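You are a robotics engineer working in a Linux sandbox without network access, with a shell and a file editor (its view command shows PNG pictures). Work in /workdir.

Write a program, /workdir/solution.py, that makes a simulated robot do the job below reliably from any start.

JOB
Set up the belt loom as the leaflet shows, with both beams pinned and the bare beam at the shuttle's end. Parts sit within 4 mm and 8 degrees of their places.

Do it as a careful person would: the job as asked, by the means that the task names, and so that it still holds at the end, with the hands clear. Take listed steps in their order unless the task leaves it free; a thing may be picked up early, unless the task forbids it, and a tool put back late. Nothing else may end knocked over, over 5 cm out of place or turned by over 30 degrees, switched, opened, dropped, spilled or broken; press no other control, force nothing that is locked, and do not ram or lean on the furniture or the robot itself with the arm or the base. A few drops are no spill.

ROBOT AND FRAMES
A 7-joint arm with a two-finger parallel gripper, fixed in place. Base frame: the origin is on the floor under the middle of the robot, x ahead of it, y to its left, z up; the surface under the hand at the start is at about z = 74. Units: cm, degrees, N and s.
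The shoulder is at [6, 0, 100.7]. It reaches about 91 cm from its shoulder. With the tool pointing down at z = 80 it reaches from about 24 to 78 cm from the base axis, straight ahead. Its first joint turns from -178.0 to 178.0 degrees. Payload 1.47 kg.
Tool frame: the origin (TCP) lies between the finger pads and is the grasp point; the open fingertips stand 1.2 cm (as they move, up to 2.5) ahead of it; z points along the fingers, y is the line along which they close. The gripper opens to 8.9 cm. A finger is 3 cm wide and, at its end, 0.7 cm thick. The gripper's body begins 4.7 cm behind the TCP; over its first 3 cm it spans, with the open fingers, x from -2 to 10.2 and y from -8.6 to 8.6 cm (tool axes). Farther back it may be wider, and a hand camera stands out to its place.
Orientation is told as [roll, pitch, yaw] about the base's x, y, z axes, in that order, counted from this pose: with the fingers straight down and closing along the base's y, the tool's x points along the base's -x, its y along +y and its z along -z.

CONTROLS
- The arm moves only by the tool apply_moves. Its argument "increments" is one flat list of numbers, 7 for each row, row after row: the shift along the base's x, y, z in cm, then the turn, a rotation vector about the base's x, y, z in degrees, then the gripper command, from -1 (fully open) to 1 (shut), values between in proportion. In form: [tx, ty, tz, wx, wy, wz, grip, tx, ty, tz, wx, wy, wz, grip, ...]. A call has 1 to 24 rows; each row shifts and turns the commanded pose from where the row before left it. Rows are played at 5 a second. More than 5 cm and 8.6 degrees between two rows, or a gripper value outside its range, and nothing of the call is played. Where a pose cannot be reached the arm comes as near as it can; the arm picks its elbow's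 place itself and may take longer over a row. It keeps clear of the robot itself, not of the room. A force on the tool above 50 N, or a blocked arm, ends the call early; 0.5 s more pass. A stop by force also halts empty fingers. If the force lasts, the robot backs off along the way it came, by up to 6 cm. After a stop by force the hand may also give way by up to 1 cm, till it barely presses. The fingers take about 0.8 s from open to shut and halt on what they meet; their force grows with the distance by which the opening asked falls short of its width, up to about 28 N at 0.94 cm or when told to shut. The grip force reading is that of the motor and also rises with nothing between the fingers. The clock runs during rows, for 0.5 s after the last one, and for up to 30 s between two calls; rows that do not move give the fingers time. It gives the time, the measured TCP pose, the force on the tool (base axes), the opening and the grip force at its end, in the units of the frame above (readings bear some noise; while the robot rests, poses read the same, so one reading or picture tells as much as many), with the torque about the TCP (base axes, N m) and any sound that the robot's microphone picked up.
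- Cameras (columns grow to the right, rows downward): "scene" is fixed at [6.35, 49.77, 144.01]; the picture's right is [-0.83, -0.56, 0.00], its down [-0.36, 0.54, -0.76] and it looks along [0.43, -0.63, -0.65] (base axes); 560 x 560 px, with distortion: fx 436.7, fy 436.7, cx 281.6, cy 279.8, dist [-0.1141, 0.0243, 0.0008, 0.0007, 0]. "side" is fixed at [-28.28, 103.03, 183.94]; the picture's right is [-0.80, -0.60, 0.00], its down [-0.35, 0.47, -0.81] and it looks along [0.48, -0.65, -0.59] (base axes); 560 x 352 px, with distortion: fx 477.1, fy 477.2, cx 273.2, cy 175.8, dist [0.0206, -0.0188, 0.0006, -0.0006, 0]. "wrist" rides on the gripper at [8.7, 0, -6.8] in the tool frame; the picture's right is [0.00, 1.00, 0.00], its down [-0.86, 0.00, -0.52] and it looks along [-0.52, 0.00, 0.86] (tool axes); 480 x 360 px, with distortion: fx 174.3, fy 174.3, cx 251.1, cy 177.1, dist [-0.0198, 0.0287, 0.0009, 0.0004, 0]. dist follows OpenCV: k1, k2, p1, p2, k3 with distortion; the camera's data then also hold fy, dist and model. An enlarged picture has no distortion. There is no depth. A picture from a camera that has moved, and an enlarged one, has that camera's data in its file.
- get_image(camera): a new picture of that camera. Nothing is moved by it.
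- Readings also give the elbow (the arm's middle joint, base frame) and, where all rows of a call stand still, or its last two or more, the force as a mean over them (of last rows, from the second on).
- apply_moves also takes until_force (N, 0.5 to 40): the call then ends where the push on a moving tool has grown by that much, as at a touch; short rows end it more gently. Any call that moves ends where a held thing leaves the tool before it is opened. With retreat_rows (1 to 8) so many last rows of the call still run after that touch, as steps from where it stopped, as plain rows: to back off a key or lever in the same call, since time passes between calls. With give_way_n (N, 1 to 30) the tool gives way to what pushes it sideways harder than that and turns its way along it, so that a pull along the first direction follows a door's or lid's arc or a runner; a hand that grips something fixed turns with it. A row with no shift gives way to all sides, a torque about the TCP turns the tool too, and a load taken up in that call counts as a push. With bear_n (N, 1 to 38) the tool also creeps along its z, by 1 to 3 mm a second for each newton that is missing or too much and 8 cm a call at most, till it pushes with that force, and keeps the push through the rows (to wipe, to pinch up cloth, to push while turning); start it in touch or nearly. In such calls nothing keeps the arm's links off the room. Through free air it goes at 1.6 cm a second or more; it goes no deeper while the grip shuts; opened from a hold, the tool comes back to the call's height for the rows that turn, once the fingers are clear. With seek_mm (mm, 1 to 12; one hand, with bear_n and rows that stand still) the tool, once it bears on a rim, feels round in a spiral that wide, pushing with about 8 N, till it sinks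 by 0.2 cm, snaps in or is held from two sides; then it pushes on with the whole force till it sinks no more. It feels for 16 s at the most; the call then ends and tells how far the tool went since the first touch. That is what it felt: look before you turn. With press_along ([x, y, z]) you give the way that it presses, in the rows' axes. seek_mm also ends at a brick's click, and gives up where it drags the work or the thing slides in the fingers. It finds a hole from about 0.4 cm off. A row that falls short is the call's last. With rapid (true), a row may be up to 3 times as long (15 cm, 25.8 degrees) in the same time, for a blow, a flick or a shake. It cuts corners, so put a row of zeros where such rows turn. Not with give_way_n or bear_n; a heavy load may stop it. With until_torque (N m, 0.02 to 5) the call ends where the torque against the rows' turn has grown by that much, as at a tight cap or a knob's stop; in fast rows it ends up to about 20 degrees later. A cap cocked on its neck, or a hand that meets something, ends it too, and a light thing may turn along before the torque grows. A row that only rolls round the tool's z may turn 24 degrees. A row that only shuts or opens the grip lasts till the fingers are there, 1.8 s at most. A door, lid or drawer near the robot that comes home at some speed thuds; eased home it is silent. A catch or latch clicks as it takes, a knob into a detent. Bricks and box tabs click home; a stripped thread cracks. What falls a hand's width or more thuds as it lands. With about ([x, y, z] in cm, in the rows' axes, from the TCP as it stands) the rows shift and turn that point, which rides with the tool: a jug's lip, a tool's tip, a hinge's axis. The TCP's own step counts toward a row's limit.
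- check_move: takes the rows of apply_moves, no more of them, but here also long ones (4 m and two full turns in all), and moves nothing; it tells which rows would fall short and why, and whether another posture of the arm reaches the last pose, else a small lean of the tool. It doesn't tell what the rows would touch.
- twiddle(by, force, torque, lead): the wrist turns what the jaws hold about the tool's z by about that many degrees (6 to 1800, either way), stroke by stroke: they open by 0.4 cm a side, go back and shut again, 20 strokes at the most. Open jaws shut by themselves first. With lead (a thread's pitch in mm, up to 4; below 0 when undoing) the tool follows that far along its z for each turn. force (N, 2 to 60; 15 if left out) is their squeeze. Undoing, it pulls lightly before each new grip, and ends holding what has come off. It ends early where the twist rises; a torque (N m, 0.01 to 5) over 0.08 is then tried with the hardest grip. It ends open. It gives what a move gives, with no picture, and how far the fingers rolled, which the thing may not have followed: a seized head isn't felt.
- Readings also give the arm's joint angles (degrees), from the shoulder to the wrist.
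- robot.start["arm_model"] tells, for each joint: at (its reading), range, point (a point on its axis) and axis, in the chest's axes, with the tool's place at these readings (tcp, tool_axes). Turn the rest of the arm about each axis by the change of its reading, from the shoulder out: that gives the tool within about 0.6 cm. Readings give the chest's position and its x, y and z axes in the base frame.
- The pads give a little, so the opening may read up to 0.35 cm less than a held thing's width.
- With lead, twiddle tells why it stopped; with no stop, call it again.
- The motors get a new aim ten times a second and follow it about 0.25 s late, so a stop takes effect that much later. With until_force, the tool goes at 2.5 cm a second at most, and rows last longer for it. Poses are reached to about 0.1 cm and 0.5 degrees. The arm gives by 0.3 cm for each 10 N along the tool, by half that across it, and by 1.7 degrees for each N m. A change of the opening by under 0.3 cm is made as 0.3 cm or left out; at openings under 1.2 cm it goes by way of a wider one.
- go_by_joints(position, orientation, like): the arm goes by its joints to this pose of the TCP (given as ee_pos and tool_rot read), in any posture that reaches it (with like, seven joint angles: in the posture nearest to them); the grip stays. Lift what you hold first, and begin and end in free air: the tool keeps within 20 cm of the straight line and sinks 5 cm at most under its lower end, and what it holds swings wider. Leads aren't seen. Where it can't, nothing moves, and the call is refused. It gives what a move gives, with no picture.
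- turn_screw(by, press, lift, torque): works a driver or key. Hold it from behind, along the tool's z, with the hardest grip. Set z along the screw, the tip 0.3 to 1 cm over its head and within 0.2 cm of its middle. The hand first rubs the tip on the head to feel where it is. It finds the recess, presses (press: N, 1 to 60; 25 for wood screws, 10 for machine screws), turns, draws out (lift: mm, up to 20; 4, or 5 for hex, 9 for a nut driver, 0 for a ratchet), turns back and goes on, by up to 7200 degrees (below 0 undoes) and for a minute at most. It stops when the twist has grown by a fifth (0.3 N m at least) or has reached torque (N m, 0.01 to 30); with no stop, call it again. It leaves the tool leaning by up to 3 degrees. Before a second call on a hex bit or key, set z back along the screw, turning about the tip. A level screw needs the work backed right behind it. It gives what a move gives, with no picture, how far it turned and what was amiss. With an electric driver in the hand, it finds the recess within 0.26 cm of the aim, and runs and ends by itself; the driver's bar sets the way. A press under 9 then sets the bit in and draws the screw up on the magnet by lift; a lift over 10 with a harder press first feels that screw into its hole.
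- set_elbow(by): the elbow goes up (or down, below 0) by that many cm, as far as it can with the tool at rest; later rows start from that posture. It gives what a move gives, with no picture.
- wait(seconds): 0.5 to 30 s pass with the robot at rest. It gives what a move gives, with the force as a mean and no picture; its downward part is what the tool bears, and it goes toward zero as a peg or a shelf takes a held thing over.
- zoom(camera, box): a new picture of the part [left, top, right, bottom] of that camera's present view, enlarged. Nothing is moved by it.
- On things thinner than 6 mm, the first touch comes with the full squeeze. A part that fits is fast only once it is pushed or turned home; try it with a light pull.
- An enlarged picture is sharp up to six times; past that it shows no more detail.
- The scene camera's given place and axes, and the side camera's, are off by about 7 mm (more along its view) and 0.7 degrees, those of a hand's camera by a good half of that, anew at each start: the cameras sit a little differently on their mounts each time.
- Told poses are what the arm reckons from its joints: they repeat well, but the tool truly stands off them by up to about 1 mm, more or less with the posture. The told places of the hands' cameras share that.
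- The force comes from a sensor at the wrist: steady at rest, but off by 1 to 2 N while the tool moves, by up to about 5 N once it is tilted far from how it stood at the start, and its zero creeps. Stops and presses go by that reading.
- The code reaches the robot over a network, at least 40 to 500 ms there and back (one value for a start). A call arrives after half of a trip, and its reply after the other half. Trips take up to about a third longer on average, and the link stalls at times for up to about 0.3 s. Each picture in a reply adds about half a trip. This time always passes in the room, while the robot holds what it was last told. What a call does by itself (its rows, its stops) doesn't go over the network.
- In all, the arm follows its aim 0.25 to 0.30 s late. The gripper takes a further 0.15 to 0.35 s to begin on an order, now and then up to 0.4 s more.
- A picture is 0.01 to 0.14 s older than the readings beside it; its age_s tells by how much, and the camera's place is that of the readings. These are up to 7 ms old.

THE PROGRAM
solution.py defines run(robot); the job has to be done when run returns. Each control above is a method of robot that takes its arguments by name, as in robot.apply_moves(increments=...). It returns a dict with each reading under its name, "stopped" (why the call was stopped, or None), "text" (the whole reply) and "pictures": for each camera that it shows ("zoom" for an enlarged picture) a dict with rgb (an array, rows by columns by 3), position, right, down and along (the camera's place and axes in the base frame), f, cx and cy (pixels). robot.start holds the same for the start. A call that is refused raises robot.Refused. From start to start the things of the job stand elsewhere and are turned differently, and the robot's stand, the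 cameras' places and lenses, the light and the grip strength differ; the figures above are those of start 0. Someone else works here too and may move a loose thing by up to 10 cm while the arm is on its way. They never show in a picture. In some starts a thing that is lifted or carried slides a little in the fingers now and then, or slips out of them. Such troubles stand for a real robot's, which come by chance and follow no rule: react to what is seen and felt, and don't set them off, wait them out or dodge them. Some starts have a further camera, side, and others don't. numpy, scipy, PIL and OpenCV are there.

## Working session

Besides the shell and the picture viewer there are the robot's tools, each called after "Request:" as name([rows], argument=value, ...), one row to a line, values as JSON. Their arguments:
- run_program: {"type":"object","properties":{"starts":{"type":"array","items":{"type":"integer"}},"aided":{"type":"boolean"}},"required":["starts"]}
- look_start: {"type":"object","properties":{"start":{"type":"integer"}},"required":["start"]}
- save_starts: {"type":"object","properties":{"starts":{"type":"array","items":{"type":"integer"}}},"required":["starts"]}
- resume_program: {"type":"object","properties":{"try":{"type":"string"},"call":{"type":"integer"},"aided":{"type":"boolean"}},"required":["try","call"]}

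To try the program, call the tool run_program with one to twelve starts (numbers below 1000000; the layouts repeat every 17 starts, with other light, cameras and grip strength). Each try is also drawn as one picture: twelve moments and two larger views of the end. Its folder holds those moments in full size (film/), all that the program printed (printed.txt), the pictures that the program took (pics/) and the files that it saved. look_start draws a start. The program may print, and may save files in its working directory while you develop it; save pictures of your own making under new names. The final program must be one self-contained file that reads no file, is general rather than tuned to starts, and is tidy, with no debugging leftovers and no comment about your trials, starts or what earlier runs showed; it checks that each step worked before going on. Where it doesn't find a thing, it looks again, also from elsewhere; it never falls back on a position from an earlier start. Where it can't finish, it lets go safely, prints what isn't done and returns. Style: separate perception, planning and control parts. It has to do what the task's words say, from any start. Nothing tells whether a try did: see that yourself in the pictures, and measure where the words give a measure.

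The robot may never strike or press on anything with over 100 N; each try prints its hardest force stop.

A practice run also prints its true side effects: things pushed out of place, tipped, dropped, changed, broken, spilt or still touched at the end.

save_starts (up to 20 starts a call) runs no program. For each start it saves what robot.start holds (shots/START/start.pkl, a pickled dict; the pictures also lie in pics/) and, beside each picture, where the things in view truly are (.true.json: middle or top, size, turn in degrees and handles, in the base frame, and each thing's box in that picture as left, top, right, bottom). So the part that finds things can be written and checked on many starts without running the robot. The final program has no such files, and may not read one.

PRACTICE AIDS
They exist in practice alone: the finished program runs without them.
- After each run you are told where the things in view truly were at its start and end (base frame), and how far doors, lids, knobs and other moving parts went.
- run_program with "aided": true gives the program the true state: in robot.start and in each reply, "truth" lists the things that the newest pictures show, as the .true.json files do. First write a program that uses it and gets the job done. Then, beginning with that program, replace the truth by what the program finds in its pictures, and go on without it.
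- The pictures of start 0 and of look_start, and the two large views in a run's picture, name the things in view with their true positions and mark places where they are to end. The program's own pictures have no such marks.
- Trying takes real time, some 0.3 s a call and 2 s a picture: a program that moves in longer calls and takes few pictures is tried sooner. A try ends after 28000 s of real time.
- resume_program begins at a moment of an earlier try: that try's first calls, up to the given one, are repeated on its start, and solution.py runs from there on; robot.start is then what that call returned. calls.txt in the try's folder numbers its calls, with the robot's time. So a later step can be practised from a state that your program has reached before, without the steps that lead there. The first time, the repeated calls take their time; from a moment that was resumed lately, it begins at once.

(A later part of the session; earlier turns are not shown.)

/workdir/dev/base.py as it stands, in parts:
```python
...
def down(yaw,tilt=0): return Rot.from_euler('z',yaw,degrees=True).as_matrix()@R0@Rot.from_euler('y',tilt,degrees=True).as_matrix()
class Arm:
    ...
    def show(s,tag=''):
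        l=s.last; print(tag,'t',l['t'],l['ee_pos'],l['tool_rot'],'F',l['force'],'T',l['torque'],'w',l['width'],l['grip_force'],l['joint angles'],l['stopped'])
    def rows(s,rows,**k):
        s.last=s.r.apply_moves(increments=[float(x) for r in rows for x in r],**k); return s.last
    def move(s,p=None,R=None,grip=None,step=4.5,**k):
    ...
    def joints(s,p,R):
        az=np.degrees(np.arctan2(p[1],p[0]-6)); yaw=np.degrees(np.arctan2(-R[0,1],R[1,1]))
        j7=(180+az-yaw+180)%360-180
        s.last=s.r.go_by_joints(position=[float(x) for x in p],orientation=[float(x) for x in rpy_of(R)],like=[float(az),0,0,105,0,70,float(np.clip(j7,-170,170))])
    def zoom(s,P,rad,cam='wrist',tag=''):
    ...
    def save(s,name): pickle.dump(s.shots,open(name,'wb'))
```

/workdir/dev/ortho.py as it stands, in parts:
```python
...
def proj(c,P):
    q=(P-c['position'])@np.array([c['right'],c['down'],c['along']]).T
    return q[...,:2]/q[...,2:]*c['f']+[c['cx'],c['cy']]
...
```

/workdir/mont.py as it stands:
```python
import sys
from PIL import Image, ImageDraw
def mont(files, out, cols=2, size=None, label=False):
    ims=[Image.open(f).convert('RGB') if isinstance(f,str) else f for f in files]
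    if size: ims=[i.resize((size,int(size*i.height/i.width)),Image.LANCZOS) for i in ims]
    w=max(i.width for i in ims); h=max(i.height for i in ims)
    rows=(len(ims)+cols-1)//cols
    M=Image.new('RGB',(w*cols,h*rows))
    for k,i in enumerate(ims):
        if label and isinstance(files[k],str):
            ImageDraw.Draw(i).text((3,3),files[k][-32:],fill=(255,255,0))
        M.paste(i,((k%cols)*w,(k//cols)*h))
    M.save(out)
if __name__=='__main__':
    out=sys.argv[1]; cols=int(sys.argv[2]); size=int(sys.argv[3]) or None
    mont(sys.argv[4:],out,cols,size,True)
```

View /tmp/a.png

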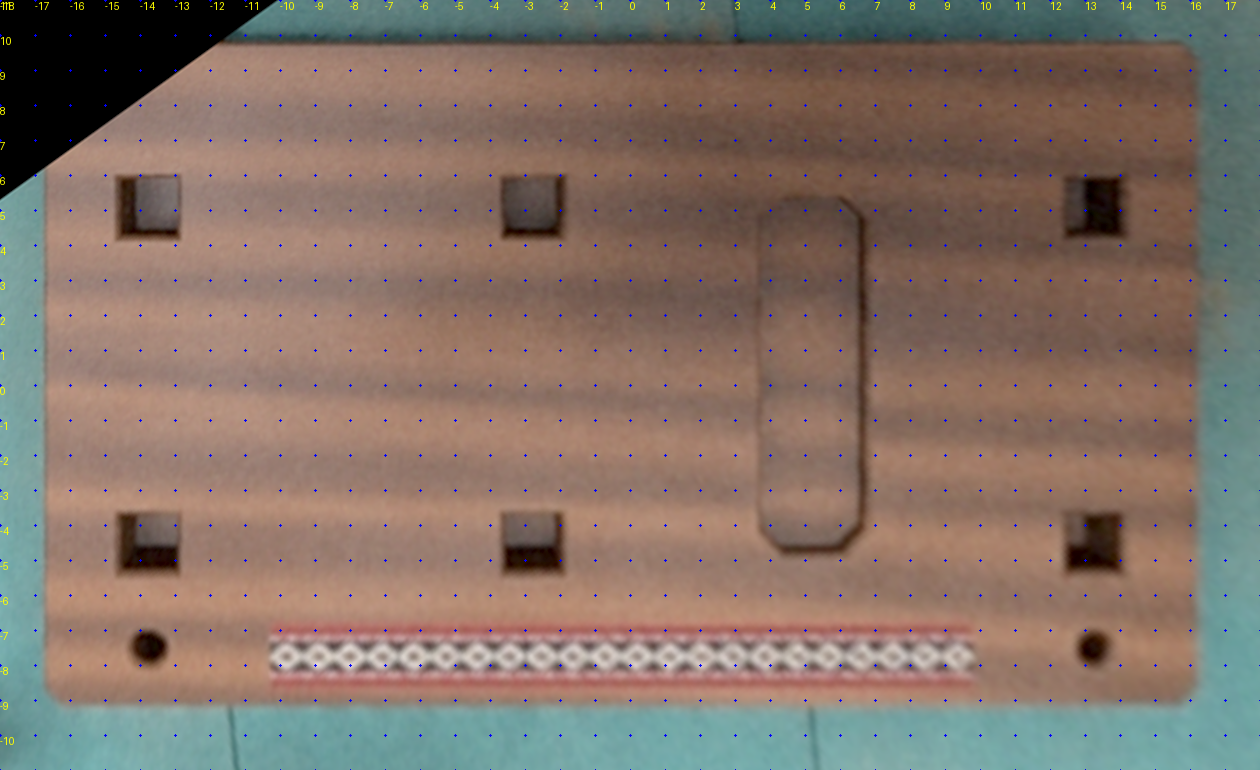

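View /tmp/b.png

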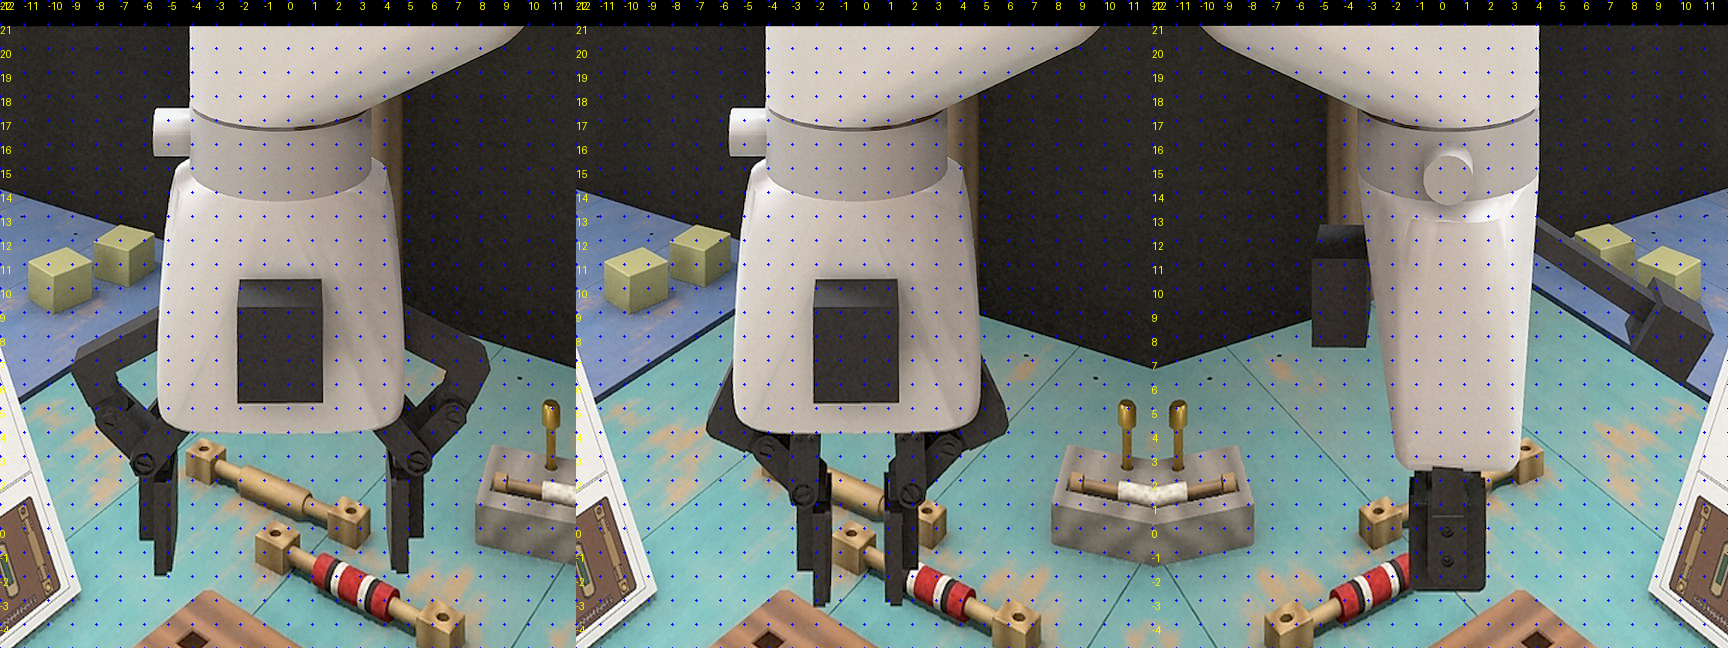

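```bash
cd /workdir
cat > dev/m0.py <<'EOF'
import numpy as np, cv2
from scipy.spatial.transform import Rotation
def frame(at=(0,0,0),rot=(0,0,0)):
    T=np.eye(4); T[:3,:3]=Rotation.from_rotvec(rot,degrees=True).as_matrix(); T[:3,3]=at; return T
def apply(T,P): return P@T[:3,:3].T+T[:3,3]
def unit(v): return v/np.maximum(np.linalg.norm(v,axis=-1,keepdims=True),1e-12)
def rect(hx,hy,cut=0):
    if not cut: return np.array([[hx,-hy],[hx,hy],[-hx,hy],[-hx,-hy]],float)
    q=np.array([[hx-cut,-hy],[hx,cut-hy],[hx,hy-cut],[hx-cut,hy]]); return np.vstack([q,-q])
def circle(r,n=32):
    a=np.arange(n)*2*np.pi/n; return r*np.c_[np.cos(a),np.sin(a)]
class Solid:
    def __init__(s,rings,at=(0,0,0),along_y=False,hole=False):
        T=frame(at,(90,0,0) if along_y else (0,0,0))
        V=np.array([apply(T,np.c_[p,np.full(len(p),z)]) for z,p in rings]); s.V=V; s.hole=hole
        nxt=np.roll(V,-1,1); K=V.shape[1]; up=np.tile(T[:3,2],(1,K,1))
        side=unit(np.cross(nxt[:-1]-V[:-1],V[1:]-V[:-1]))
        if hole:
            F=np.concatenate([-side,up]); F0=np.concatenate([F[:1],F[1:]])
            s.edges=[a.reshape(-1,3) for a in (V,nxt,F0,F0)]
        else:
            F=np.concatenate([-up,side,up])
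            s.edges=[np.concatenate(a).reshape(-1,3) for a in ((V,V[:-1]),(nxt,V[1:]),(F[:-1],side),(F[1:],np.roll(side,1,1)))]
            s.n=np.vstack([side.reshape(-1,3),-T[:3,2],T[:3,2]]); s.d=np.sum(s.n*np.vstack([V[:-1].reshape(-1,3),V[0,0],V[-1,0]]),1)
    def hides(s,P,eye,shrink=.03):
        a=P@s.n.T-s.d+shrink; b=s.n@eye-s.d+shrink
        with np.errstate(all='ignore'): t=a/(a-b)
        enter=np.where(a>0,np.where(b>0,2,t),0).max(1); leave=np.where((a<=0)&(b>0),t,1).min(1)
        return enter<leave
class Model:
    def __init__(s,solids,step=.2):
        s.solids=[x for x in solids if not x.hole]
        A,B,N1,N2=[np.vstack([x.edges[i] for x in solids]) for i in range(4)]
        hole=np.concatenate([[x.hole]*len(x.edges[0]) for x in solids])
        n=np.maximum(1,(np.linalg.norm(B-A,axis=1)/step+.377).astype(int))
        i=np.repeat(np.arange(len(A)),n); t=np.concatenate([(np.arange(k)+.5)/k for k in n])
        s.P=A[i]+t[:,None]*(B-A)[i]; s.T=unit(B-A)[i]; s.N1=N1[i]; s.N2=N2[i]; s.hole=hole[i]
        s.sharp=(np.sum(s.N1*s.N2,1)<.9)|s.hole
    def visible(s,eye):
        v=unit(eye-s.P); a=np.sum(v*s.N1,1)>0; b=np.sum(v*s.N2,1)>0
        i=np.flatnonzero((a!=b)|(a&s.sharp))
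        for x in s.solids: i=i[~x.hides(s.P[i]+s.hole[i,None]*v[i]*.6,eye)]
        return i
def Tcam(c):
    T=np.eye(4); T[:3,:3]=Rotation.from_matrix(np.array([c['right'],c['down'],c['along']]).T).as_matrix(); T[:3,3]=c['position']; return T
def project(c,T,P,fs=1):
    q=(P-T[:3,3])@T[:3,:3]; return q[:,:2]/q[:,2:]*c['f']*fs+[c['cx'],c['cy']]
def match(c,u,n,L):
    img=c.setdefault('img',cv2.GaussianBlur(c['rgb'].astype('f4'),(0,0),.6))
    t=np.c_[-n[:,1],n[:,0]]; s=np.arange(-L-2,L+2.1,.5)
    prof=0
    for k in (-1.5,0,1.5):
        q=(u[:,None]+s[None,:,None]*n[:,None]+k*t[:,None]).astype('f4')
        prof=prof+cv2.remap(img,q[...,0],q[...,1],cv2.INTER_CUBIC,borderMode=cv2.BORDER_REPLICATE)/3
    g=np.linalg.norm(prof[:,4:]-prof[:,:-4],axis=2)/2; s=s[2:-2]
    pk=(g[:,1:-1]>g[:,:-2])&(g[:,1:-1]>=g[:,2:])&(g[:,1:-1]>3)
    sc=pk*np.sqrt(g[:,1:-1])*np.exp(-.5*(s[1:-1]/(L/2))**2)
    j=sc.argmax(1)+1; r=np.arange(len(u)); a,b,cc=g[r,j-1],g[r,j],g[r,j+1]
    off=s[j]+.25*(a-cc)/np.minimum(a-2*b+cc,-1e-6)
    return off,(sc.max(1)>0)*np.minimum(b/12,1)
def solve(views,build,x0,sig,Ls,draw=None):
    """build(x)-> list of (model,pose), function view->camera T"""
    from scipy.optimize import least_squares
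    names=list(x0); x=np.array([x0[k] for k in names],float); xp=x.copy(); sg=np.array([sig.get(k,.3) for k in names])
    for L in Ls:
        bodies,cam=build(dict(zip(names,x))); M=[]
        for vi,v in enumerate(views):
            c=v['pic']; T,fs=cam(vi,v); H,W=c['rgb'].shape[:2]
            for bi,(m,X) in enumerate(bodies):
                i=m.visible(apply(np.linalg.inv(X),T[:3,3]))
                for bj,(m2,X2) in enumerate(bodies):
                    if bj!=bi:
                        I=np.linalg.inv(X2)
                        for so in m2.solids: i=i[~so.hides(apply(I@X,m.P[i]),apply(I,T[:3,3]))]
                u=project(c,T,apply(X,m.P[i]),fs); t=unit(project(c,T,apply(X,m.P[i]+.01*m.T[i]),fs)-u); n=np.c_[t[:,1],-t[:,0]]
                ok=(u>4).all(1)&(u[:,0]<W-5)&(u[:,1]<H-5); i,u,n=i[ok],u[ok],n[ok]
                if not len(i): continue
                off,w=match(c,u,n,L); off=np.where(w>0,off,0); M.append((vi,bi,i,u+off[:,None]*n,n,w))
        def res(x):
            bodies,cam=build(dict(zip(names,x))); out=[]
            for vi,bi,i,q,n,w in M:
                m,X=bodies[bi]; T,fs=cam(vi,views[vi]); out.append(np.sum((project(views[vi]['pic'],T,apply(X,m.P[i]),fs)-q)*n,1))
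            return np.concatenate(out)
        r=res(x); J=np.array([(res(x+1e-5*e)-r)/1e-5 for e in np.eye(len(x))]).T; w0=np.concatenate([m[5] for m in M]); dx=np.zeros(len(x))
        for _ in range(8):
            w=w0/(1+((r+J@dx)/(L/4))**2)**2
            Hh=J.T@(J*w[:,None])+np.diag(1/sg**2); dx=-np.linalg.solve(Hh,J.T@(w*r)+(x-xp)/sg**2)
        x+=dx
    print('rms',np.sqrt(np.sum(w*(r+J@dx)**2)/w.sum()).round(3),'inl',w.sum().round(),len(w))
    print({k:round(float(v),3) for k,v in zip(names,x)})
    if draw:
        from PIL import Image; import sys; sys.path.insert(0,'/workdir'); from mont import mont
        ims=[]; bodies,cam=build(dict(zip(names,x)))
        for vi in draw[1]:
            im=cv2.resize(views[vi]['pic']['rgb'],None,fx=2,fy=2,interpolation=cv2.INTER_CUBIC)
            for m in M:
                if m[0]==vi:
                    mo,X=bodies[m[1]]; T,fs=cam(vi,views[vi]); u=project(views[vi]['pic'],T,apply(X,mo.P[m[2]]),fs)
                    for p,q,w in zip(u,m[3],m[5]): cv2.circle(im,tuple(int(round(a)) for a in p*2+.5),1,(0,255,0) if w>0 and np.linalg.norm(p-q)<.8 else (255,0,255),-1)
            ims.append(Image.fromarray(im))
        mont(ims,draw[0],2)
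    return dict(zip(names,x))
EOF
cat > dev/fit_base.py <<'EOF'
from m0 import *; import pickle
d0=pickle.load(open('/workdir/runs/003_start0/d0.pkl','rb'))
def build(p):
    S=[Solid([(-2.6,rect(p['hx'],p['hy'],p['cut'])),(-p['ch'],rect(p['hx'],p['hy'],p['cut'])),(0,rect(p['hx']-p['ch'],p['hy']-p['ch'],p['cut']-.586*p['ch']))])]
    for x in (-13.5,p['tx'],13.5):
        for y in (-p['sy'],p['sy']): S.append(Solid([(-p['sd'],rect(p['si'],p['si'])),(0,rect(p['so'],p['so']))],(x,y,0),hole=True))
    for x in (-13.5,13.5): S.append(Solid([(-p['pd'],circle(p['pi'])),(0,circle(p['po']))],(x,p['py'],0),hole=True))
    S.append(Solid([(-p['rd'],rect(p['rx']-p['rc'],p['ry']-p['rc'],p['rcut']-.586*p['rc'])),(0,rect(p['rx'],p['ry'],p['rcut']))],(p['r0'],0,0),hole=True))
    X=frame((p['x'],p['y'],76.6),(0,0,p['yaw']))
    C=frame([p['c%d'%i] for i in range(3)],[p['c%d'%i] for i in range(3,6)])
    return [(Model(S),X)],lambda i,v:(frame([p['v%d%d'%(i//5,k)] for k in range(3)])@Tcam(v['pic'])@C,p['fs'])
x=dict(x=48.2,y=-12.5,yaw=174,hx=16.5,hy=9.5,cut=.5,ch=.1,tx=-2.5,sy=4.8,sd=.15,si=.8,so=.95,pd=.15,pi=.4,po=.55,py=-7.8,rd=.15,rx=1.6,ry=5.2,rc=.15,rcut=.8,r0=5.5,fs=1,**{'c%d'%i:0 for i in range(6)},**{'v%d%d'%(i,k):0 for i in range(5) for k in range(3)})
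sig={k:1e-5 for k in x if k not in('x','y','yaw') and not (k[0]=='c' and k[1].isdigit())}
x=solve(d0,build,x,sig,[30,30,20,12,8,5])
x=solve(d0,build,x,{k:1e-5 for k in x if k[0]=='v' or k=='fs'},[4,3,3,2,2])
x=solve(d0,build,x,{k:1e-5 for k in x if k[0]=='v'},[3,2,2])
x=solve(d0,build,x,{k:.05 for k in x if k[0]=='v'},[3,2,2],('/tmp/a.png',[1,12]))
EOF
cd dev && time python3 fit_base.py
```

```text
rms 0.526 inl 10835.0 16574
{'x': 48.255, 'y': -12.506, 'yaw': 174.003, 'hx': 16.5, 'hy': 9.5, 'cut': 0.5, 'ch': 0.1, 'tx': -2.5, 'sy': 4.8, 'sd': 0.15, 'si': 0.8, 'so': 0.95, 'pd': 0.15, 'pi': 0.4, 'po': 0.55, 'py': -7.8, 'rd': 0.15, 'rx': 1.6, 'ry': 5.2, 'rc': 0.15, 'rcut': 0.8, 'r0': 5.5, 'fs': 1.0, 'c0': 0.134, 'c1': 0.317, 'c2': 0.305, 'c3': 0.114, 'c4': -0.245, 'c5': -0.088, 'v00': -0.0, 'v01': 0.0, 'v02': 0.0, 'v10': 0.0, 'v11': -0.0, 'v12': -0.0, 'v20': 0.0, 'v21': -0.0, 'v22': 0.0, 'v30': -0.0, 'v31': 0.0, 'v32': -0.0, 'v40': -0.0, 'v41': -0.0, 'v42': -0.0}
rms 0.274 inl 7834.0 16628
{'x': 48.257, 'y': -12.507, 'yaw': 174.109, 'hx': 16.5, 'hy': 9.508, 'cut': 0.519, 'ch': 0.105, 'tx': -2.493, 'sy': 4.799, 'sd': 0.152, 'si': 0.842, 'so': 0.952, 'pd': 0.124, 'pi': 0.492, 'po': 0.614, 'py': -7.794, 'rd': 0.099, 'rx': 1.615, 'ry': 5.224, 'rc': 0.136, 'rcut': 0.735, 'r0': 5.507, 'fs': 1.0, 'c0': 0.106, 'c1': 0.323, 'c2': 0.294, 'c3': 0.124, 'c4': -0.184, 'c5': -0.167, 'v00': 0.0, 'v01': 0.0, 'v02': -0.0, 'v10': 0.0, 'v11': -0.0, 'v12': -0.0, 'v20': 0.0, 'v21': -0.0, 'v22': 0.0, 'v30': -0.0, 'v31': 0.0, 'v32': 0.0, 'v40': -0.0, 'v41': -0.0, 'v42': -0.0}
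rms 0.273 inl 7862.0 16631
{'x': 48.258, 'y': -12.507, 'yaw': 174.176, 'hx': 16.5, 'hy': 9.508, 'cut': 0.517, 'ch': 0.104, 'tx': -2.493, 'sy': 4.799, 'sd': 0.151, 'si': 0.842, 'so': 0.952, 'pd': 0.124, 'pi': 0.492, 'po': 0.614, 'py': -7.795, 'rd': 0.094, 'rx': 1.615, 'ry': 5.225, 'rc': 0.137, 'rcut': 0.736, 'r0': 5.507, 'fs': 1.002, 'c0': 0.094, 'c1': 0.31, 'c2': 0.25, 'c3': 0.097, 'c4': -0.147, 'c5': -0.226, 'v00': 0.0, 'v01': 0.0, 'v02': -0.0, 'v10': 0.0, 'v11': -0.0, 'v12': -0.0, 'v20': 0.0, 'v21': -0.0, 'v22': 0.0, 'v30': -0.0, 'v31': 0.0, 'v32': 0.0, 'v40': -0.0, 'v41': -0.0, 'v42': -0.0}
rms 0.257 inl 8322.0 16590
{'x': 48.257, 'y': -12.509, 'yaw': 174.167, 'hx': 16.499, 'hy': 9.504, 'cut': 0.509, 'ch': 0.102, 'tx': -2.492, 'sy': 4.799, 'sd': 0.15, 'si': 0.839, 'so': 0.952, 'pd': 0.127, 'pi': 0.491, 'po': 0.615, 'py': -7.796, 'rd': 0.107, 'rx': 1.614, 'ry': 5.218, 'rc': 0.127, 'rcut': 0.73, 'r0': 5.509, 'fs': 1.002, 'c0': 0.06, 'c1': 0.311, 'c2': 0.249, 'c3': 0.1, 'c4': -0.1, 'c5': -0.191, 'v00': 0.003, 'v01': 0.012, 'v02': -0.003, 'v10': 0.01, 'v11': -0.007, 'v12': -0.0, 'v20': -0.004, 'v21': -0.014, 'v22': 0.005, 'v30': -0.005, 'v31': 0.008, 'v32': 0.008, 'v40': -0.003, 'v41': 0.001, 'v42': -0.009}
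real	0m13.733s
user	0m15.688s
sys	0m0.392s
```

View /tmp/a.png

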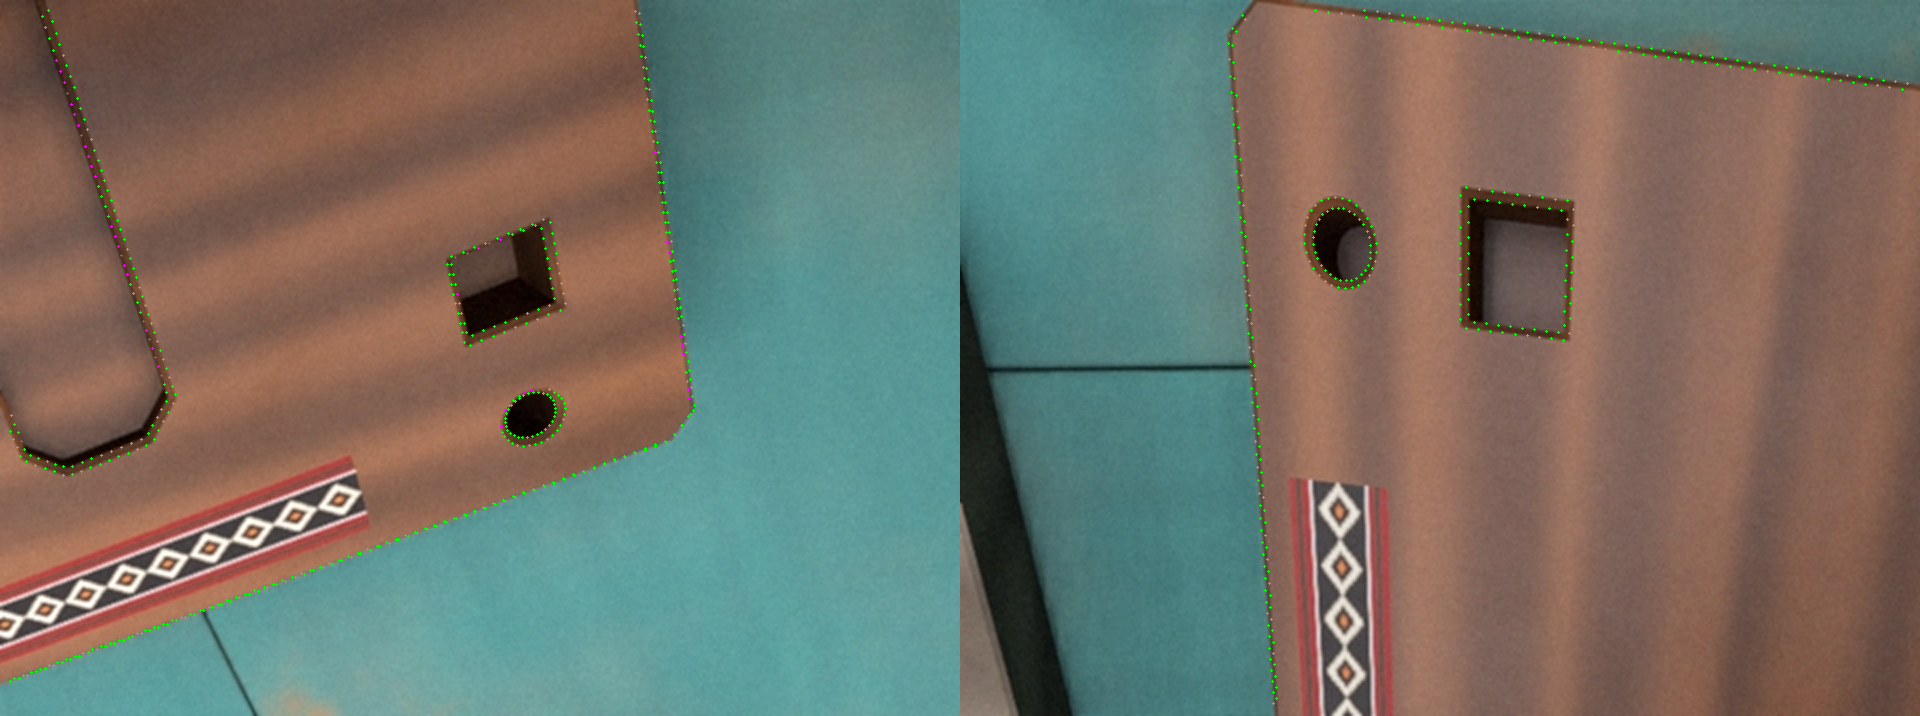

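```bash
cd /workdir/dev && cat > fit_parts.py <<'EOF'
from m0 import *; import pickle,sys
d=pickle.load(open('/workdir/runs/004_start0/d1.pkl','rb'))
C=frame((.106,.323,.294),(.124,-.184,-.167))
def cam(p): return lambda i,v:(frame([p['v%d%d'%(i,k)] for k in range(3)])@Tcam(v['pic'])@C,1)
def cham(hx,hy,z0,z1,ch,cut=0,at=(0,0,0)):
    return Solid([(z0,rect(hx,hy,cut)),(z1-ch,rect(hx,hy,cut)),(z1,rect(hx-ch,hy-ch,cut and cut-.586*ch))],at)
def post(p,ex=0):
    S=[Solid([(0,rect(p['t']-p['tc'],p['t']-p['tc'])),(p['tz'],rect(p['t'],p['t'])),(p['z1'],rect(p['t'],p['t']))]),Solid([(p['z1'],rect(p['hx'],p['hy'])),(p['z2']+ex,rect(p['hx'],p['hy']))])]
    w=(p['hx']-p['s'])/2
    for s in(-1,1): S.append(Solid([(p['z2']+ex,rect(w,p['hy'])),(p['z3']+ex-p['cz'],rect(w,p['hy'])),(p['z3']+ex,rect(w-p['cx'],p['hy']))],(s*(p['hx']-w),0,0)))
    return Model(S,.1)
def X(p): return frame((p['x'],p['y'],p['z']),(0,0,p['yaw']))
def rod(r,a,b,at=(0,0,0)): return Solid([(a,circle(r)),(b,circle(r))],at,True)
def go(tags,b,x,free,draw,Ls=[16,12,8,6,4,3,3]):
    V=[s for s in d if s['tag'] in tags]; x=dict(x,**{'v%d%d'%(i,k):0 for i in range(len(V)) for k in range(3)})
    import io,contextlib
    with contextlib.redirect_stdout(io.StringIO()): x=solve(V,lambda p:(b(p),cam(p)),x,{k:1e-5 for k in x if k not in free},[30,20,12])
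    with contextlib.redirect_stdout(io.StringIO()): x=solve(V,lambda p:(b(p),cam(p)),x,{k:.003 if k[0]=='v' else 1e-5 for k in x if k[0]=='v' or k=='z'},Ls,draw)
    print(tags,{k:round(float(v),3) for k,v in x.items() if k[0]!='v'}); return x
P=go(('short','shortlow'),lambda p:[(post(p),X(p))],dict(x=43.8,y=20.3,z=74,yaw=157,t=.8,tc=.1,tz=.1,z1=1.6,z2=5.6,z3=7.6,hx=1.25,hy=1.1,s=.66,cz=.15,cx=.15),('x','y','yaw'),('/tmp/a.png',[0,5]))
def beam(p):
    S=[rod(p['r'],-p['L']+p['h'],-p['dl']),rod(p['r'],p['dl'],p['L']-p['h']),rod(p['R'],-p['dl'],p['dl'])]
    for s in(-1,1):
        S.append(Solid([(-p['hz'],rect(p['h'],p['h'])),(p['hz'],rect(p['h'],p['h']))],(0,s*p['L'],0)))
        S.append(Solid([(p['hz']-p['pd'],circle(p['pi'])),(p['hz'],circle(p['po']))],(0,s*p['L'],0),hole=True))
    return [(Model(S,.1),X(p))]
go(('red',),beam,dict(x=55.1,y=-31.5,z=75.2,yaw=-93,r=.6,R=1.1,dl=3.3,L=7.8,h=1.2,hz=1.2,pd=.1,pi=.48,po=.6),('x','y','yaw'),('/tmp/b.png',[0,3]),[8,6,4,3,2,2])
go(('shuttle',),lambda p:[(Model([cham(p['hx'],p['hy'],0,p['h'],p['ch'],p['cut']),rod(p['r'],-p['l'],p['l'],(0,0,p['zc']))],.1),X(p))],dict(x=40.2,y=10.5,z=74,yaw=-103,hx=1.4,hy=5,h=1.8,ch=.2,cut=.7,r=.8,l=2.8,zc=1.5),('x','y','yaw','h'),('/tmp/c.png',[0,1]))
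def pins(p):
    S=[cham(p['hx'],p['hy'],0,p['h'],p['ch'],p['cut']),Solid([(p['h']-.1,rect(p['gx']-.1,p['gy']-.1)),(p['h'],rect(p['gx'],p['gy']))],(p['g0'],0,0),hole=True)]
    S+=[Solid([(p['h']-.1,circle(.49)),(p['h'],circle(.61))],(2.5,y,0),hole=True) for y in(-3,3)]
    pin=Model([Solid([(0,circle(p['r'])),(p['z1'],circle(p['r']))]),Solid([(p['z1'],circle(p['R'])),(p['z2']-p['cz'],circle(p['R'])),(p['z2'],circle(p['R']-p['cr']))])],.1)
    R=Model([rod(p['a'],-p['k0'],-p['sl']),rod(p['a'],p['sl'],p['k0']),rod(p['sr'],-p['sl'],p['sl']),rod(p['kr'],p['k0'],p['k1']),rod(p['kr'],-p['k1'],-p['k0'])],.1)
    return [(Model(S),X(p)),(pin,X(p)@frame((p['p0'],p['p1'],.6))),(pin,X(p)@frame((p['p2'],p['p3'],.6))),(R,X(p)@frame((p['rx'],p['ry'],p['rz'])))]
go(('pins',),pins,dict(x=43,y=-48.8,z=74,yaw=-75,hx=4.25,hy=8.5,h=3.6,ch=.1,cut=.2,gx=.85,gy=7.5,g0=-1.5,r=.4,z1=6.2,z2=8.6,R=.8,cz=.3,cr=.2,a=.5,k0=6.3,k1=7.3,sl=3.3,sr=.7,kr=.72,p0=2.5,p1=-3,p2=2.5,p3=3,rx=-1.5,ry=0,rz=3.9),('x','y','yaw'),('/tmp/d.png',[0,3]),[10,8,6,4,3,2,2])
def tall(p):
    S=[cham(p['hx'],p['hy'],0,p['h'],p['ch'],p['cut'])]+[Solid([(p['h']-.15,rect(p['si'],p['si'])),(p['h'],rect(p['so'],p['so']))],(x,y,0),hole=True) for x in(-6,0,6) for y in(-3,3)]
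    return [(Model(S),X(p))]+[(post(P,p['ex']),X(p)@frame((x,3,1))) for x in (0,6)]
go(('tall',),tall,dict(x=58.3,y=10,z=74,yaw=-90,hx=8.5,hy=5.5,h=2.6,ch=.1,cut=.3,si=.84,so=.95,ex=4),('x','y','yaw'),('/tmp/e.png',[0,3]),[6,4,3,2])
EOF
python3 fit_parts.py; cd ..; python3 mont.py /tmp/f.png 1 1400 /tmp/{a,b,c,d}.png
```

```text
('short', 'shortlow') {'x': 43.84, 'y': 20.271, 'z': 74.0, 'yaw': 156.89, 't': 0.81, 'tc': 0.112, 'tz': 0.201, 'z1': 1.683, 'z2': 5.403, 'z3': 7.66, 'hx': 1.258, 'hy': 1.087, 's': 0.656, 'cz': 0.361, 'cx': 0.139}
('red',) {'x': 55.071, 'y': -31.474, 'z': 75.2, 'yaw': -92.23, 'r': 0.577, 'R': 1.127, 'dl': 3.38, 'L': 7.778, 'h': 1.198, 'hz': 1.075, 'pd': 0.021, 'pi': 0.446, 'po': 0.448}
('shuttle',) {'x': 40.229, 'y': 10.472, 'z': 74.0, 'yaw': -102.496, 'hx': 1.399, 'hy': 5.0, 'h': 1.608, 'ch': -0.007, 'cut': 0.603, 'r': 0.72, 'l': 2.738, 'zc': 1.795}
('pins',) {'x': 42.998, 'y': -48.855, 'z': 74.0, 'yaw': -74.343, 'hx': 4.251, 'hy': 8.487, 'h': 3.52, 'ch': 0.001, 'cut': 0.215, 'gx': 0.875, 'gy': 7.588, 'g0': -1.511, 'r': 0.547, 'z1': 6.772, 'z2': 8.594, 'R': 0.786, 'cz': 0.699, 'cr': 0.182, 'a': 0.347, 'k0': 6.229, 'k1': 7.152, 'sl': 3.209, 'sr': 0.698, 'kr': 0.667, 'p0': 2.492, 'p1': -3.002, 'p2': 2.496, 'p3': 2.996, 'rx': -1.54, 'ry': -0.003, 'rz': 3.985}Traceback (most recent call last):
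  File "/workdir/dev/fit_parts.py", line 39, in <module>
    go(('tall',),tall,dict(x=58.3,y=10,z=74,yaw=-90,hx=8.5,hy=5.5,h=2.6,ch=.1,cut=.3,si=.84,so=.95,ex=4),('x','y','yaw'),('/tmp/e.png',[0,3]),[6,4,3,2])
    ~~^^^^^^^^^^^^^^^^^^^^^^^^^^^^^^^^^^^^^^^^^^^^^^^^^^^^^^^^^^^^^^^^^^^^^^^^^^^^^^^^^^^^^^^^^^^^^^^^^^^^^^^^^^^^^^^^^^^^^^^^^^^^^^^^^^^^^^^^^^^^^^^^^^
  File "/workdir/dev/fit_parts.py", line 18, in go
    with contextlib.redirect_stdout(io.StringIO()): x=solve(V,lambda p:(b(p),cam(p)),x,{k:.003 if k[0]=='v' else 1e-5 for k in x if k[0]=='v' or k=='z'},Ls,draw)
                                                      ~~~~~^^^^^^^^^^^^^^^^^^^^^^^^^^^^^^^^^^^^^^^^^^^^^^^^^^^^^^^^^^^^^^^^^^^^^^^^^^^^^^^^^^^^^^^^^^^^^^^^^^^^^^
  File "/workdir/dev/m0.py", line 98, in solve
    mo,X=bodies[m[1]]; T,fs=cam(vi,views[vi]); u=project(views[vi]['pic'],T,apply(X,mo.P[m[2]]),fs)
                                                                                    ~~~~^^^^^^
IndexError: index 1252 is out of bounds for axis 0 with size 1252
```

View /tmp/f.png

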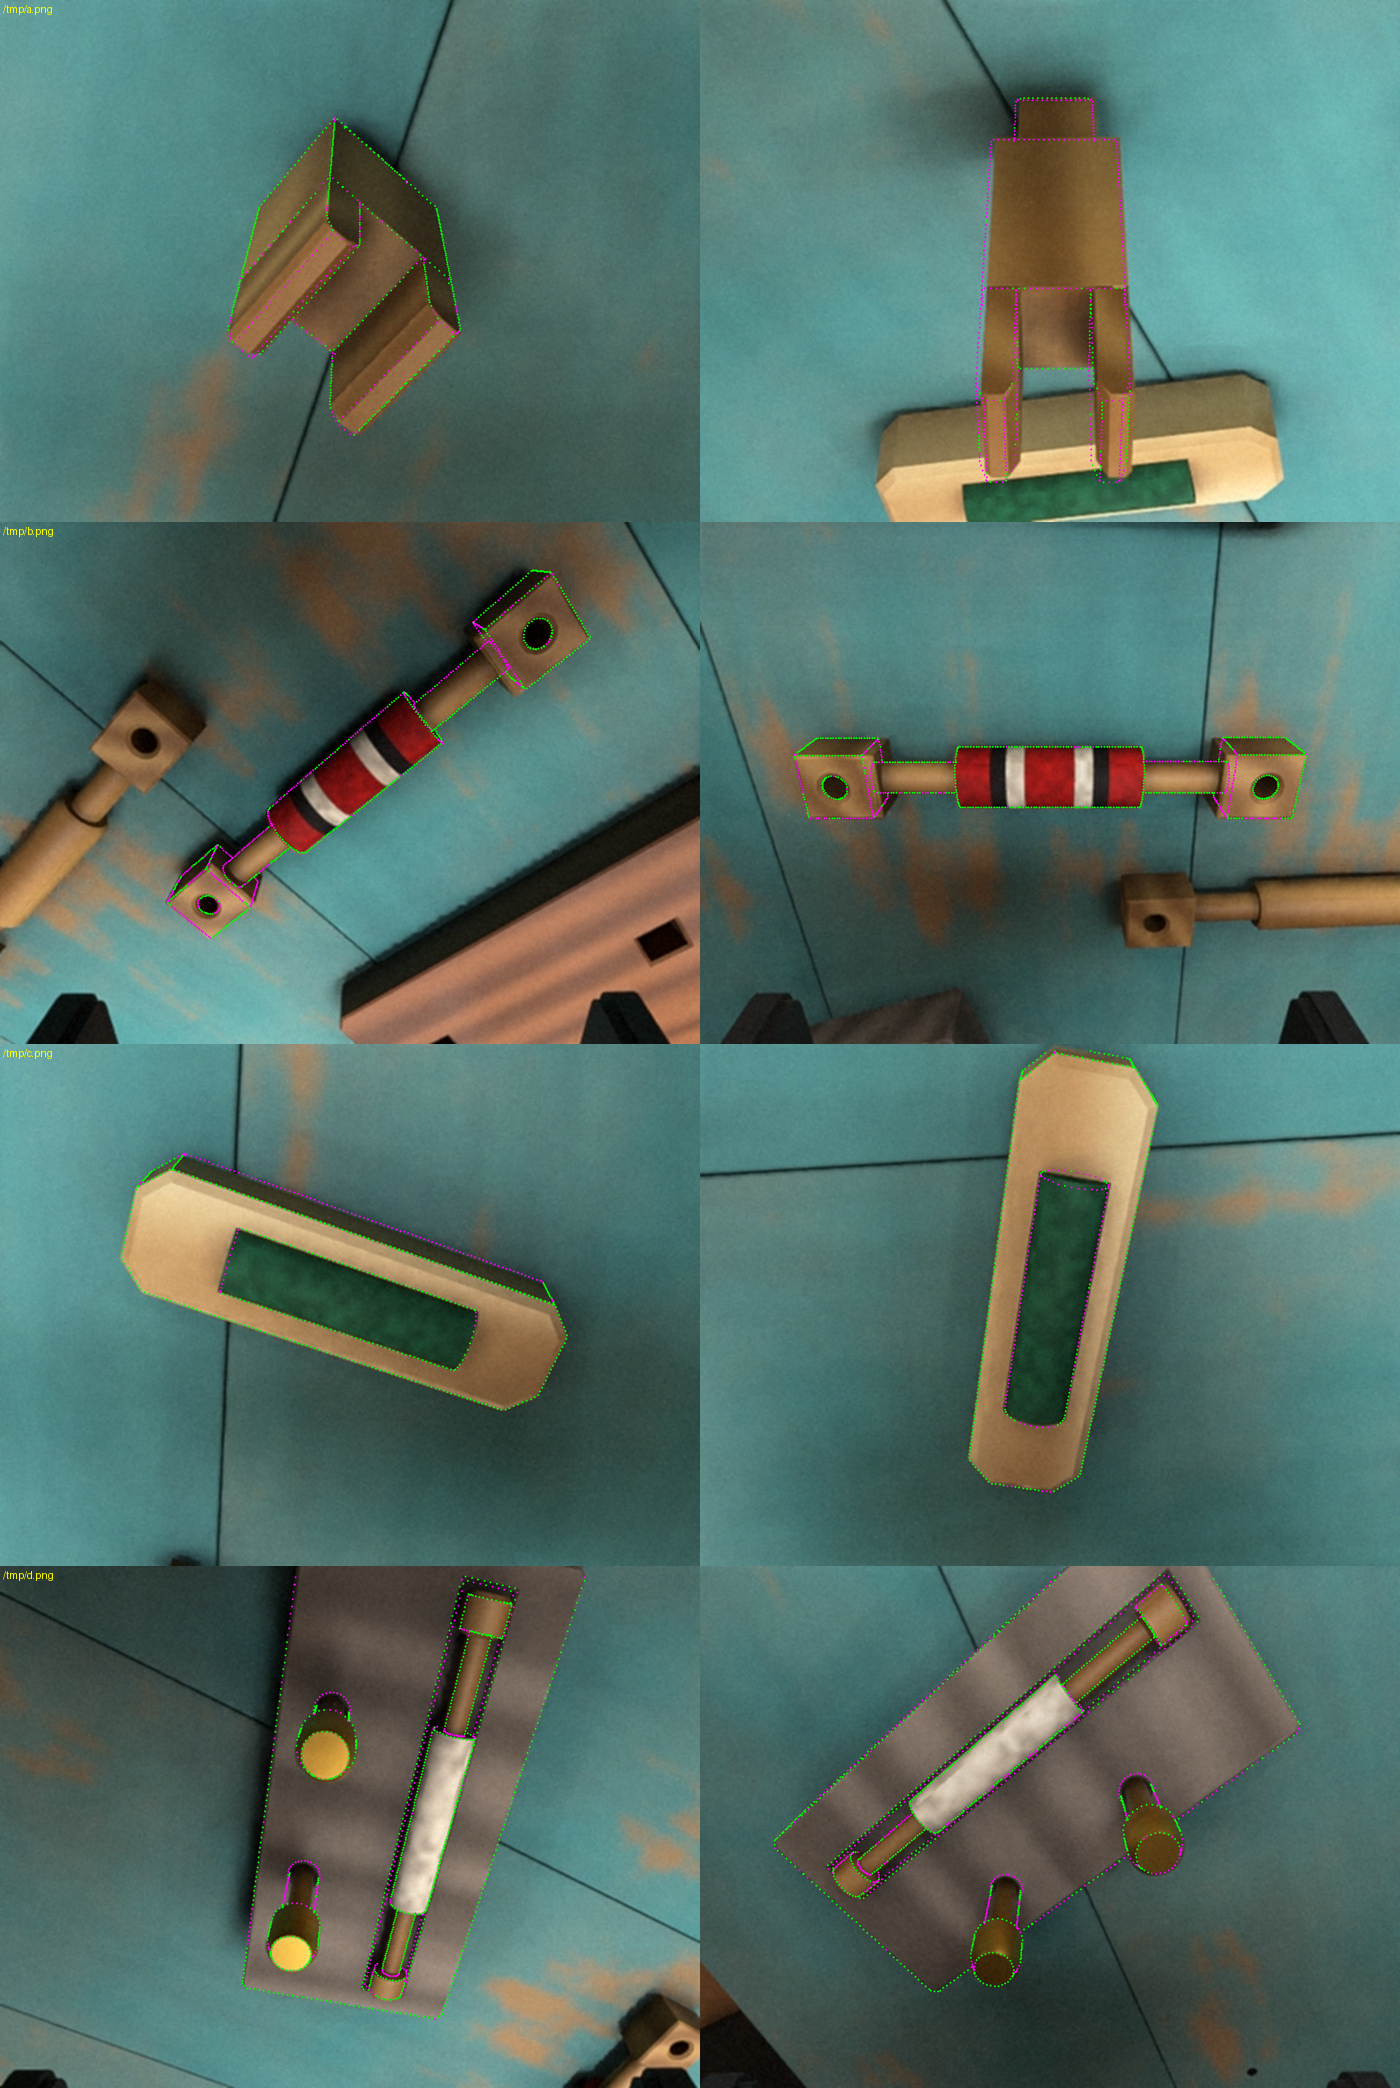

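```bash
cd /workdir && cat dev/base.py > solution.py; cat >> solution.py <<'EOF'
def look(a,P,yaw,dist,rad,tilt=0,tag='',lean=-.35):
    R=down(yaw,tilt); along=R@np.array([lean,0,np.sqrt(1-lean**2)]); cam=np.array(P)-along*dist
    p=cam-R@np.array([8.7,0,-6.8])
    if a.p[2]<97: a.move([a.p[0],a.p[1],98])
    try: a.joints([p[0],p[1],max(98,p[2])],R)
    except a.r.Refused as e: print('refused',e); return
    if p[2]<98: a.move(p,R)
    a.zoom(P,rad,tag=tag)
BY=174.15
def B(x,y): c,s=np.cos(np.radians(BY)),np.sin(np.radians(BY)); return [48.257+c*x-s*y,-12.507+s*x+c*y]
def g(w): return 1-2*w/8.88
def job(a,tag,xy,yaw,z,w,dst,dyaw,dz,show=True,rad=6,touch=False):
    print('==',tag)
    a.move(grip=g(w+1.6)); a.joints(xy+[96],down(yaw)); a.move(xy+[z+3],down(yaw)); a.move(xy+[z],down(yaw),until_force=5); a.show('down')
    if touch: a.rows([[0,0,.08,0,0,0,a.grip]]); a.show('back')
    a.grip=1; a.rows([[0]*6+[1]]); a.show('shut')
    a.move(xy+[z+4],step=1); a.show('lift'); a.move(xy+[98])
    a.zoom(a.p+[0,0,-2],rad+2,tag='hand_'+tag)
    if show:
        for y in (124,214):
            a.joints([25,22,118],down(y,-25 if y==124 else 0)); a.zoom(a.p+a.R[:,2]*2,rad,cam='scene',tag='side_'+tag)
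    a.joints(B(*dst)+[98],down(dyaw)); a.move(B(*dst)+[dz+(8 if 'pin' in tag else 3)],down(dyaw)); a.move(B(*dst)+[dz+(7.5 if 'pin' in tag else 2.8)],down(dyaw)); a.show('over')
    a.zoom(a.p+[0,0,-4],rad+2,tag='over_'+tag)
    a.move(B(*dst)+[dz-.6],down(dyaw),until_force=5,step=.3); a.show('touch'); print([l for l in a.last['text'].split('\n') if 'sound' in l])
    for k in range(2):
        a.rows([[0,0,-.15,0,0,0,1]]); a.show('push')
    a.rows([[0,0,.25,0,0,0,1]]); a.show('relax')
    a.grip=g(w+1.2); a.rows([[0]*6+[a.grip]]); a.show('open')
    a.move(a.p+[0,0,7]); a.zoom(B(*dst)+[dz-3],rad+2,tag='done_'+tag); a.move([a.p[0],a.p[1],98])
def run(robot):
    a=Arm(robot)
    a.move(a.p+[0,0,5])
    try:
        P=B(10,0)+[76.6]
        for yaw,t,d in ((90,0,17),(270,0,17),(180,0,17),(90,35,25),(270,35,25),(90,-20,25),(270,-20,25),(180,20,45),(90,20,45),(270,20,45)): look(a,P,yaw,d,d*.5,t,'cal')
        a.move([a.p[0],a.p[1],100])
        job(a,'shuttle',[40.23,10.47],167.5,77.25,2.8,(5.5,0),BY-90,79.3)
        job(a,'post',[43.84,20.27],156.9,80,2.2,(13.5,4.8),BY,81)
        job(a,'post2',[62.6,26.9],173,80,2.5,(13.5,-4.8),BY+90,81,0)
        job(a,'post3',[69,25.5],72,80,2.2,(-13.5,4.8),BY,81,0)
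        job(a,'post4',[69.9,-2.7],40,80,2.5,(-13.5,-4.8),BY-90,81,0)
        job(a,'tall',[61.3,10],-90,85,2.2,(-2.5,4.8),BY,85,0)
        job(a,'tall2',[61.3,4],-90,85,2.2,(-2.5,-4.8),BY,85,0)
        job(a,'red',[55.07,-31.47],177.6,76.8,2.2,(-13.5,0),BY+90,82.6,rad=10)
        job(a,'bare',[67,-37.6],0,76.8,2.0,(13.5,0),BY+90,82.6,rad=10)
        job(a,'pin',[40.78,-52.06],195,83.5,1.6,(13.5,-7.8),BY+90,84.5)
        job(a,'pin2',[46.56,-50.45],195,83.5,1.6,(-13.5,-7.8),BY+90,84.5,0)
        job(a,'rod',[42.58,-47.38],195.6,79.9,1.4,(-2.5,0),BY+90,87.1,rad=8,touch=True)
    finally: a.save('d2.pkl')
EOF
sed -i 's/a.joints(xy+\[96\],down(yaw))/a.joints(list(np.array(xy)*min(1,70\/np.hypot(*xy)))+[96],down(yaw)); a.move(xy+[max(z+4,88)],down(yaw))/; s/a.move(xy+\[98\])/a.move(xy+[max(z+7,88)]); a.move(list(np.array(xy)*min(1,70\/np.hypot(*xy)))+[98])/' solution.py
```

```text
(no output)
```

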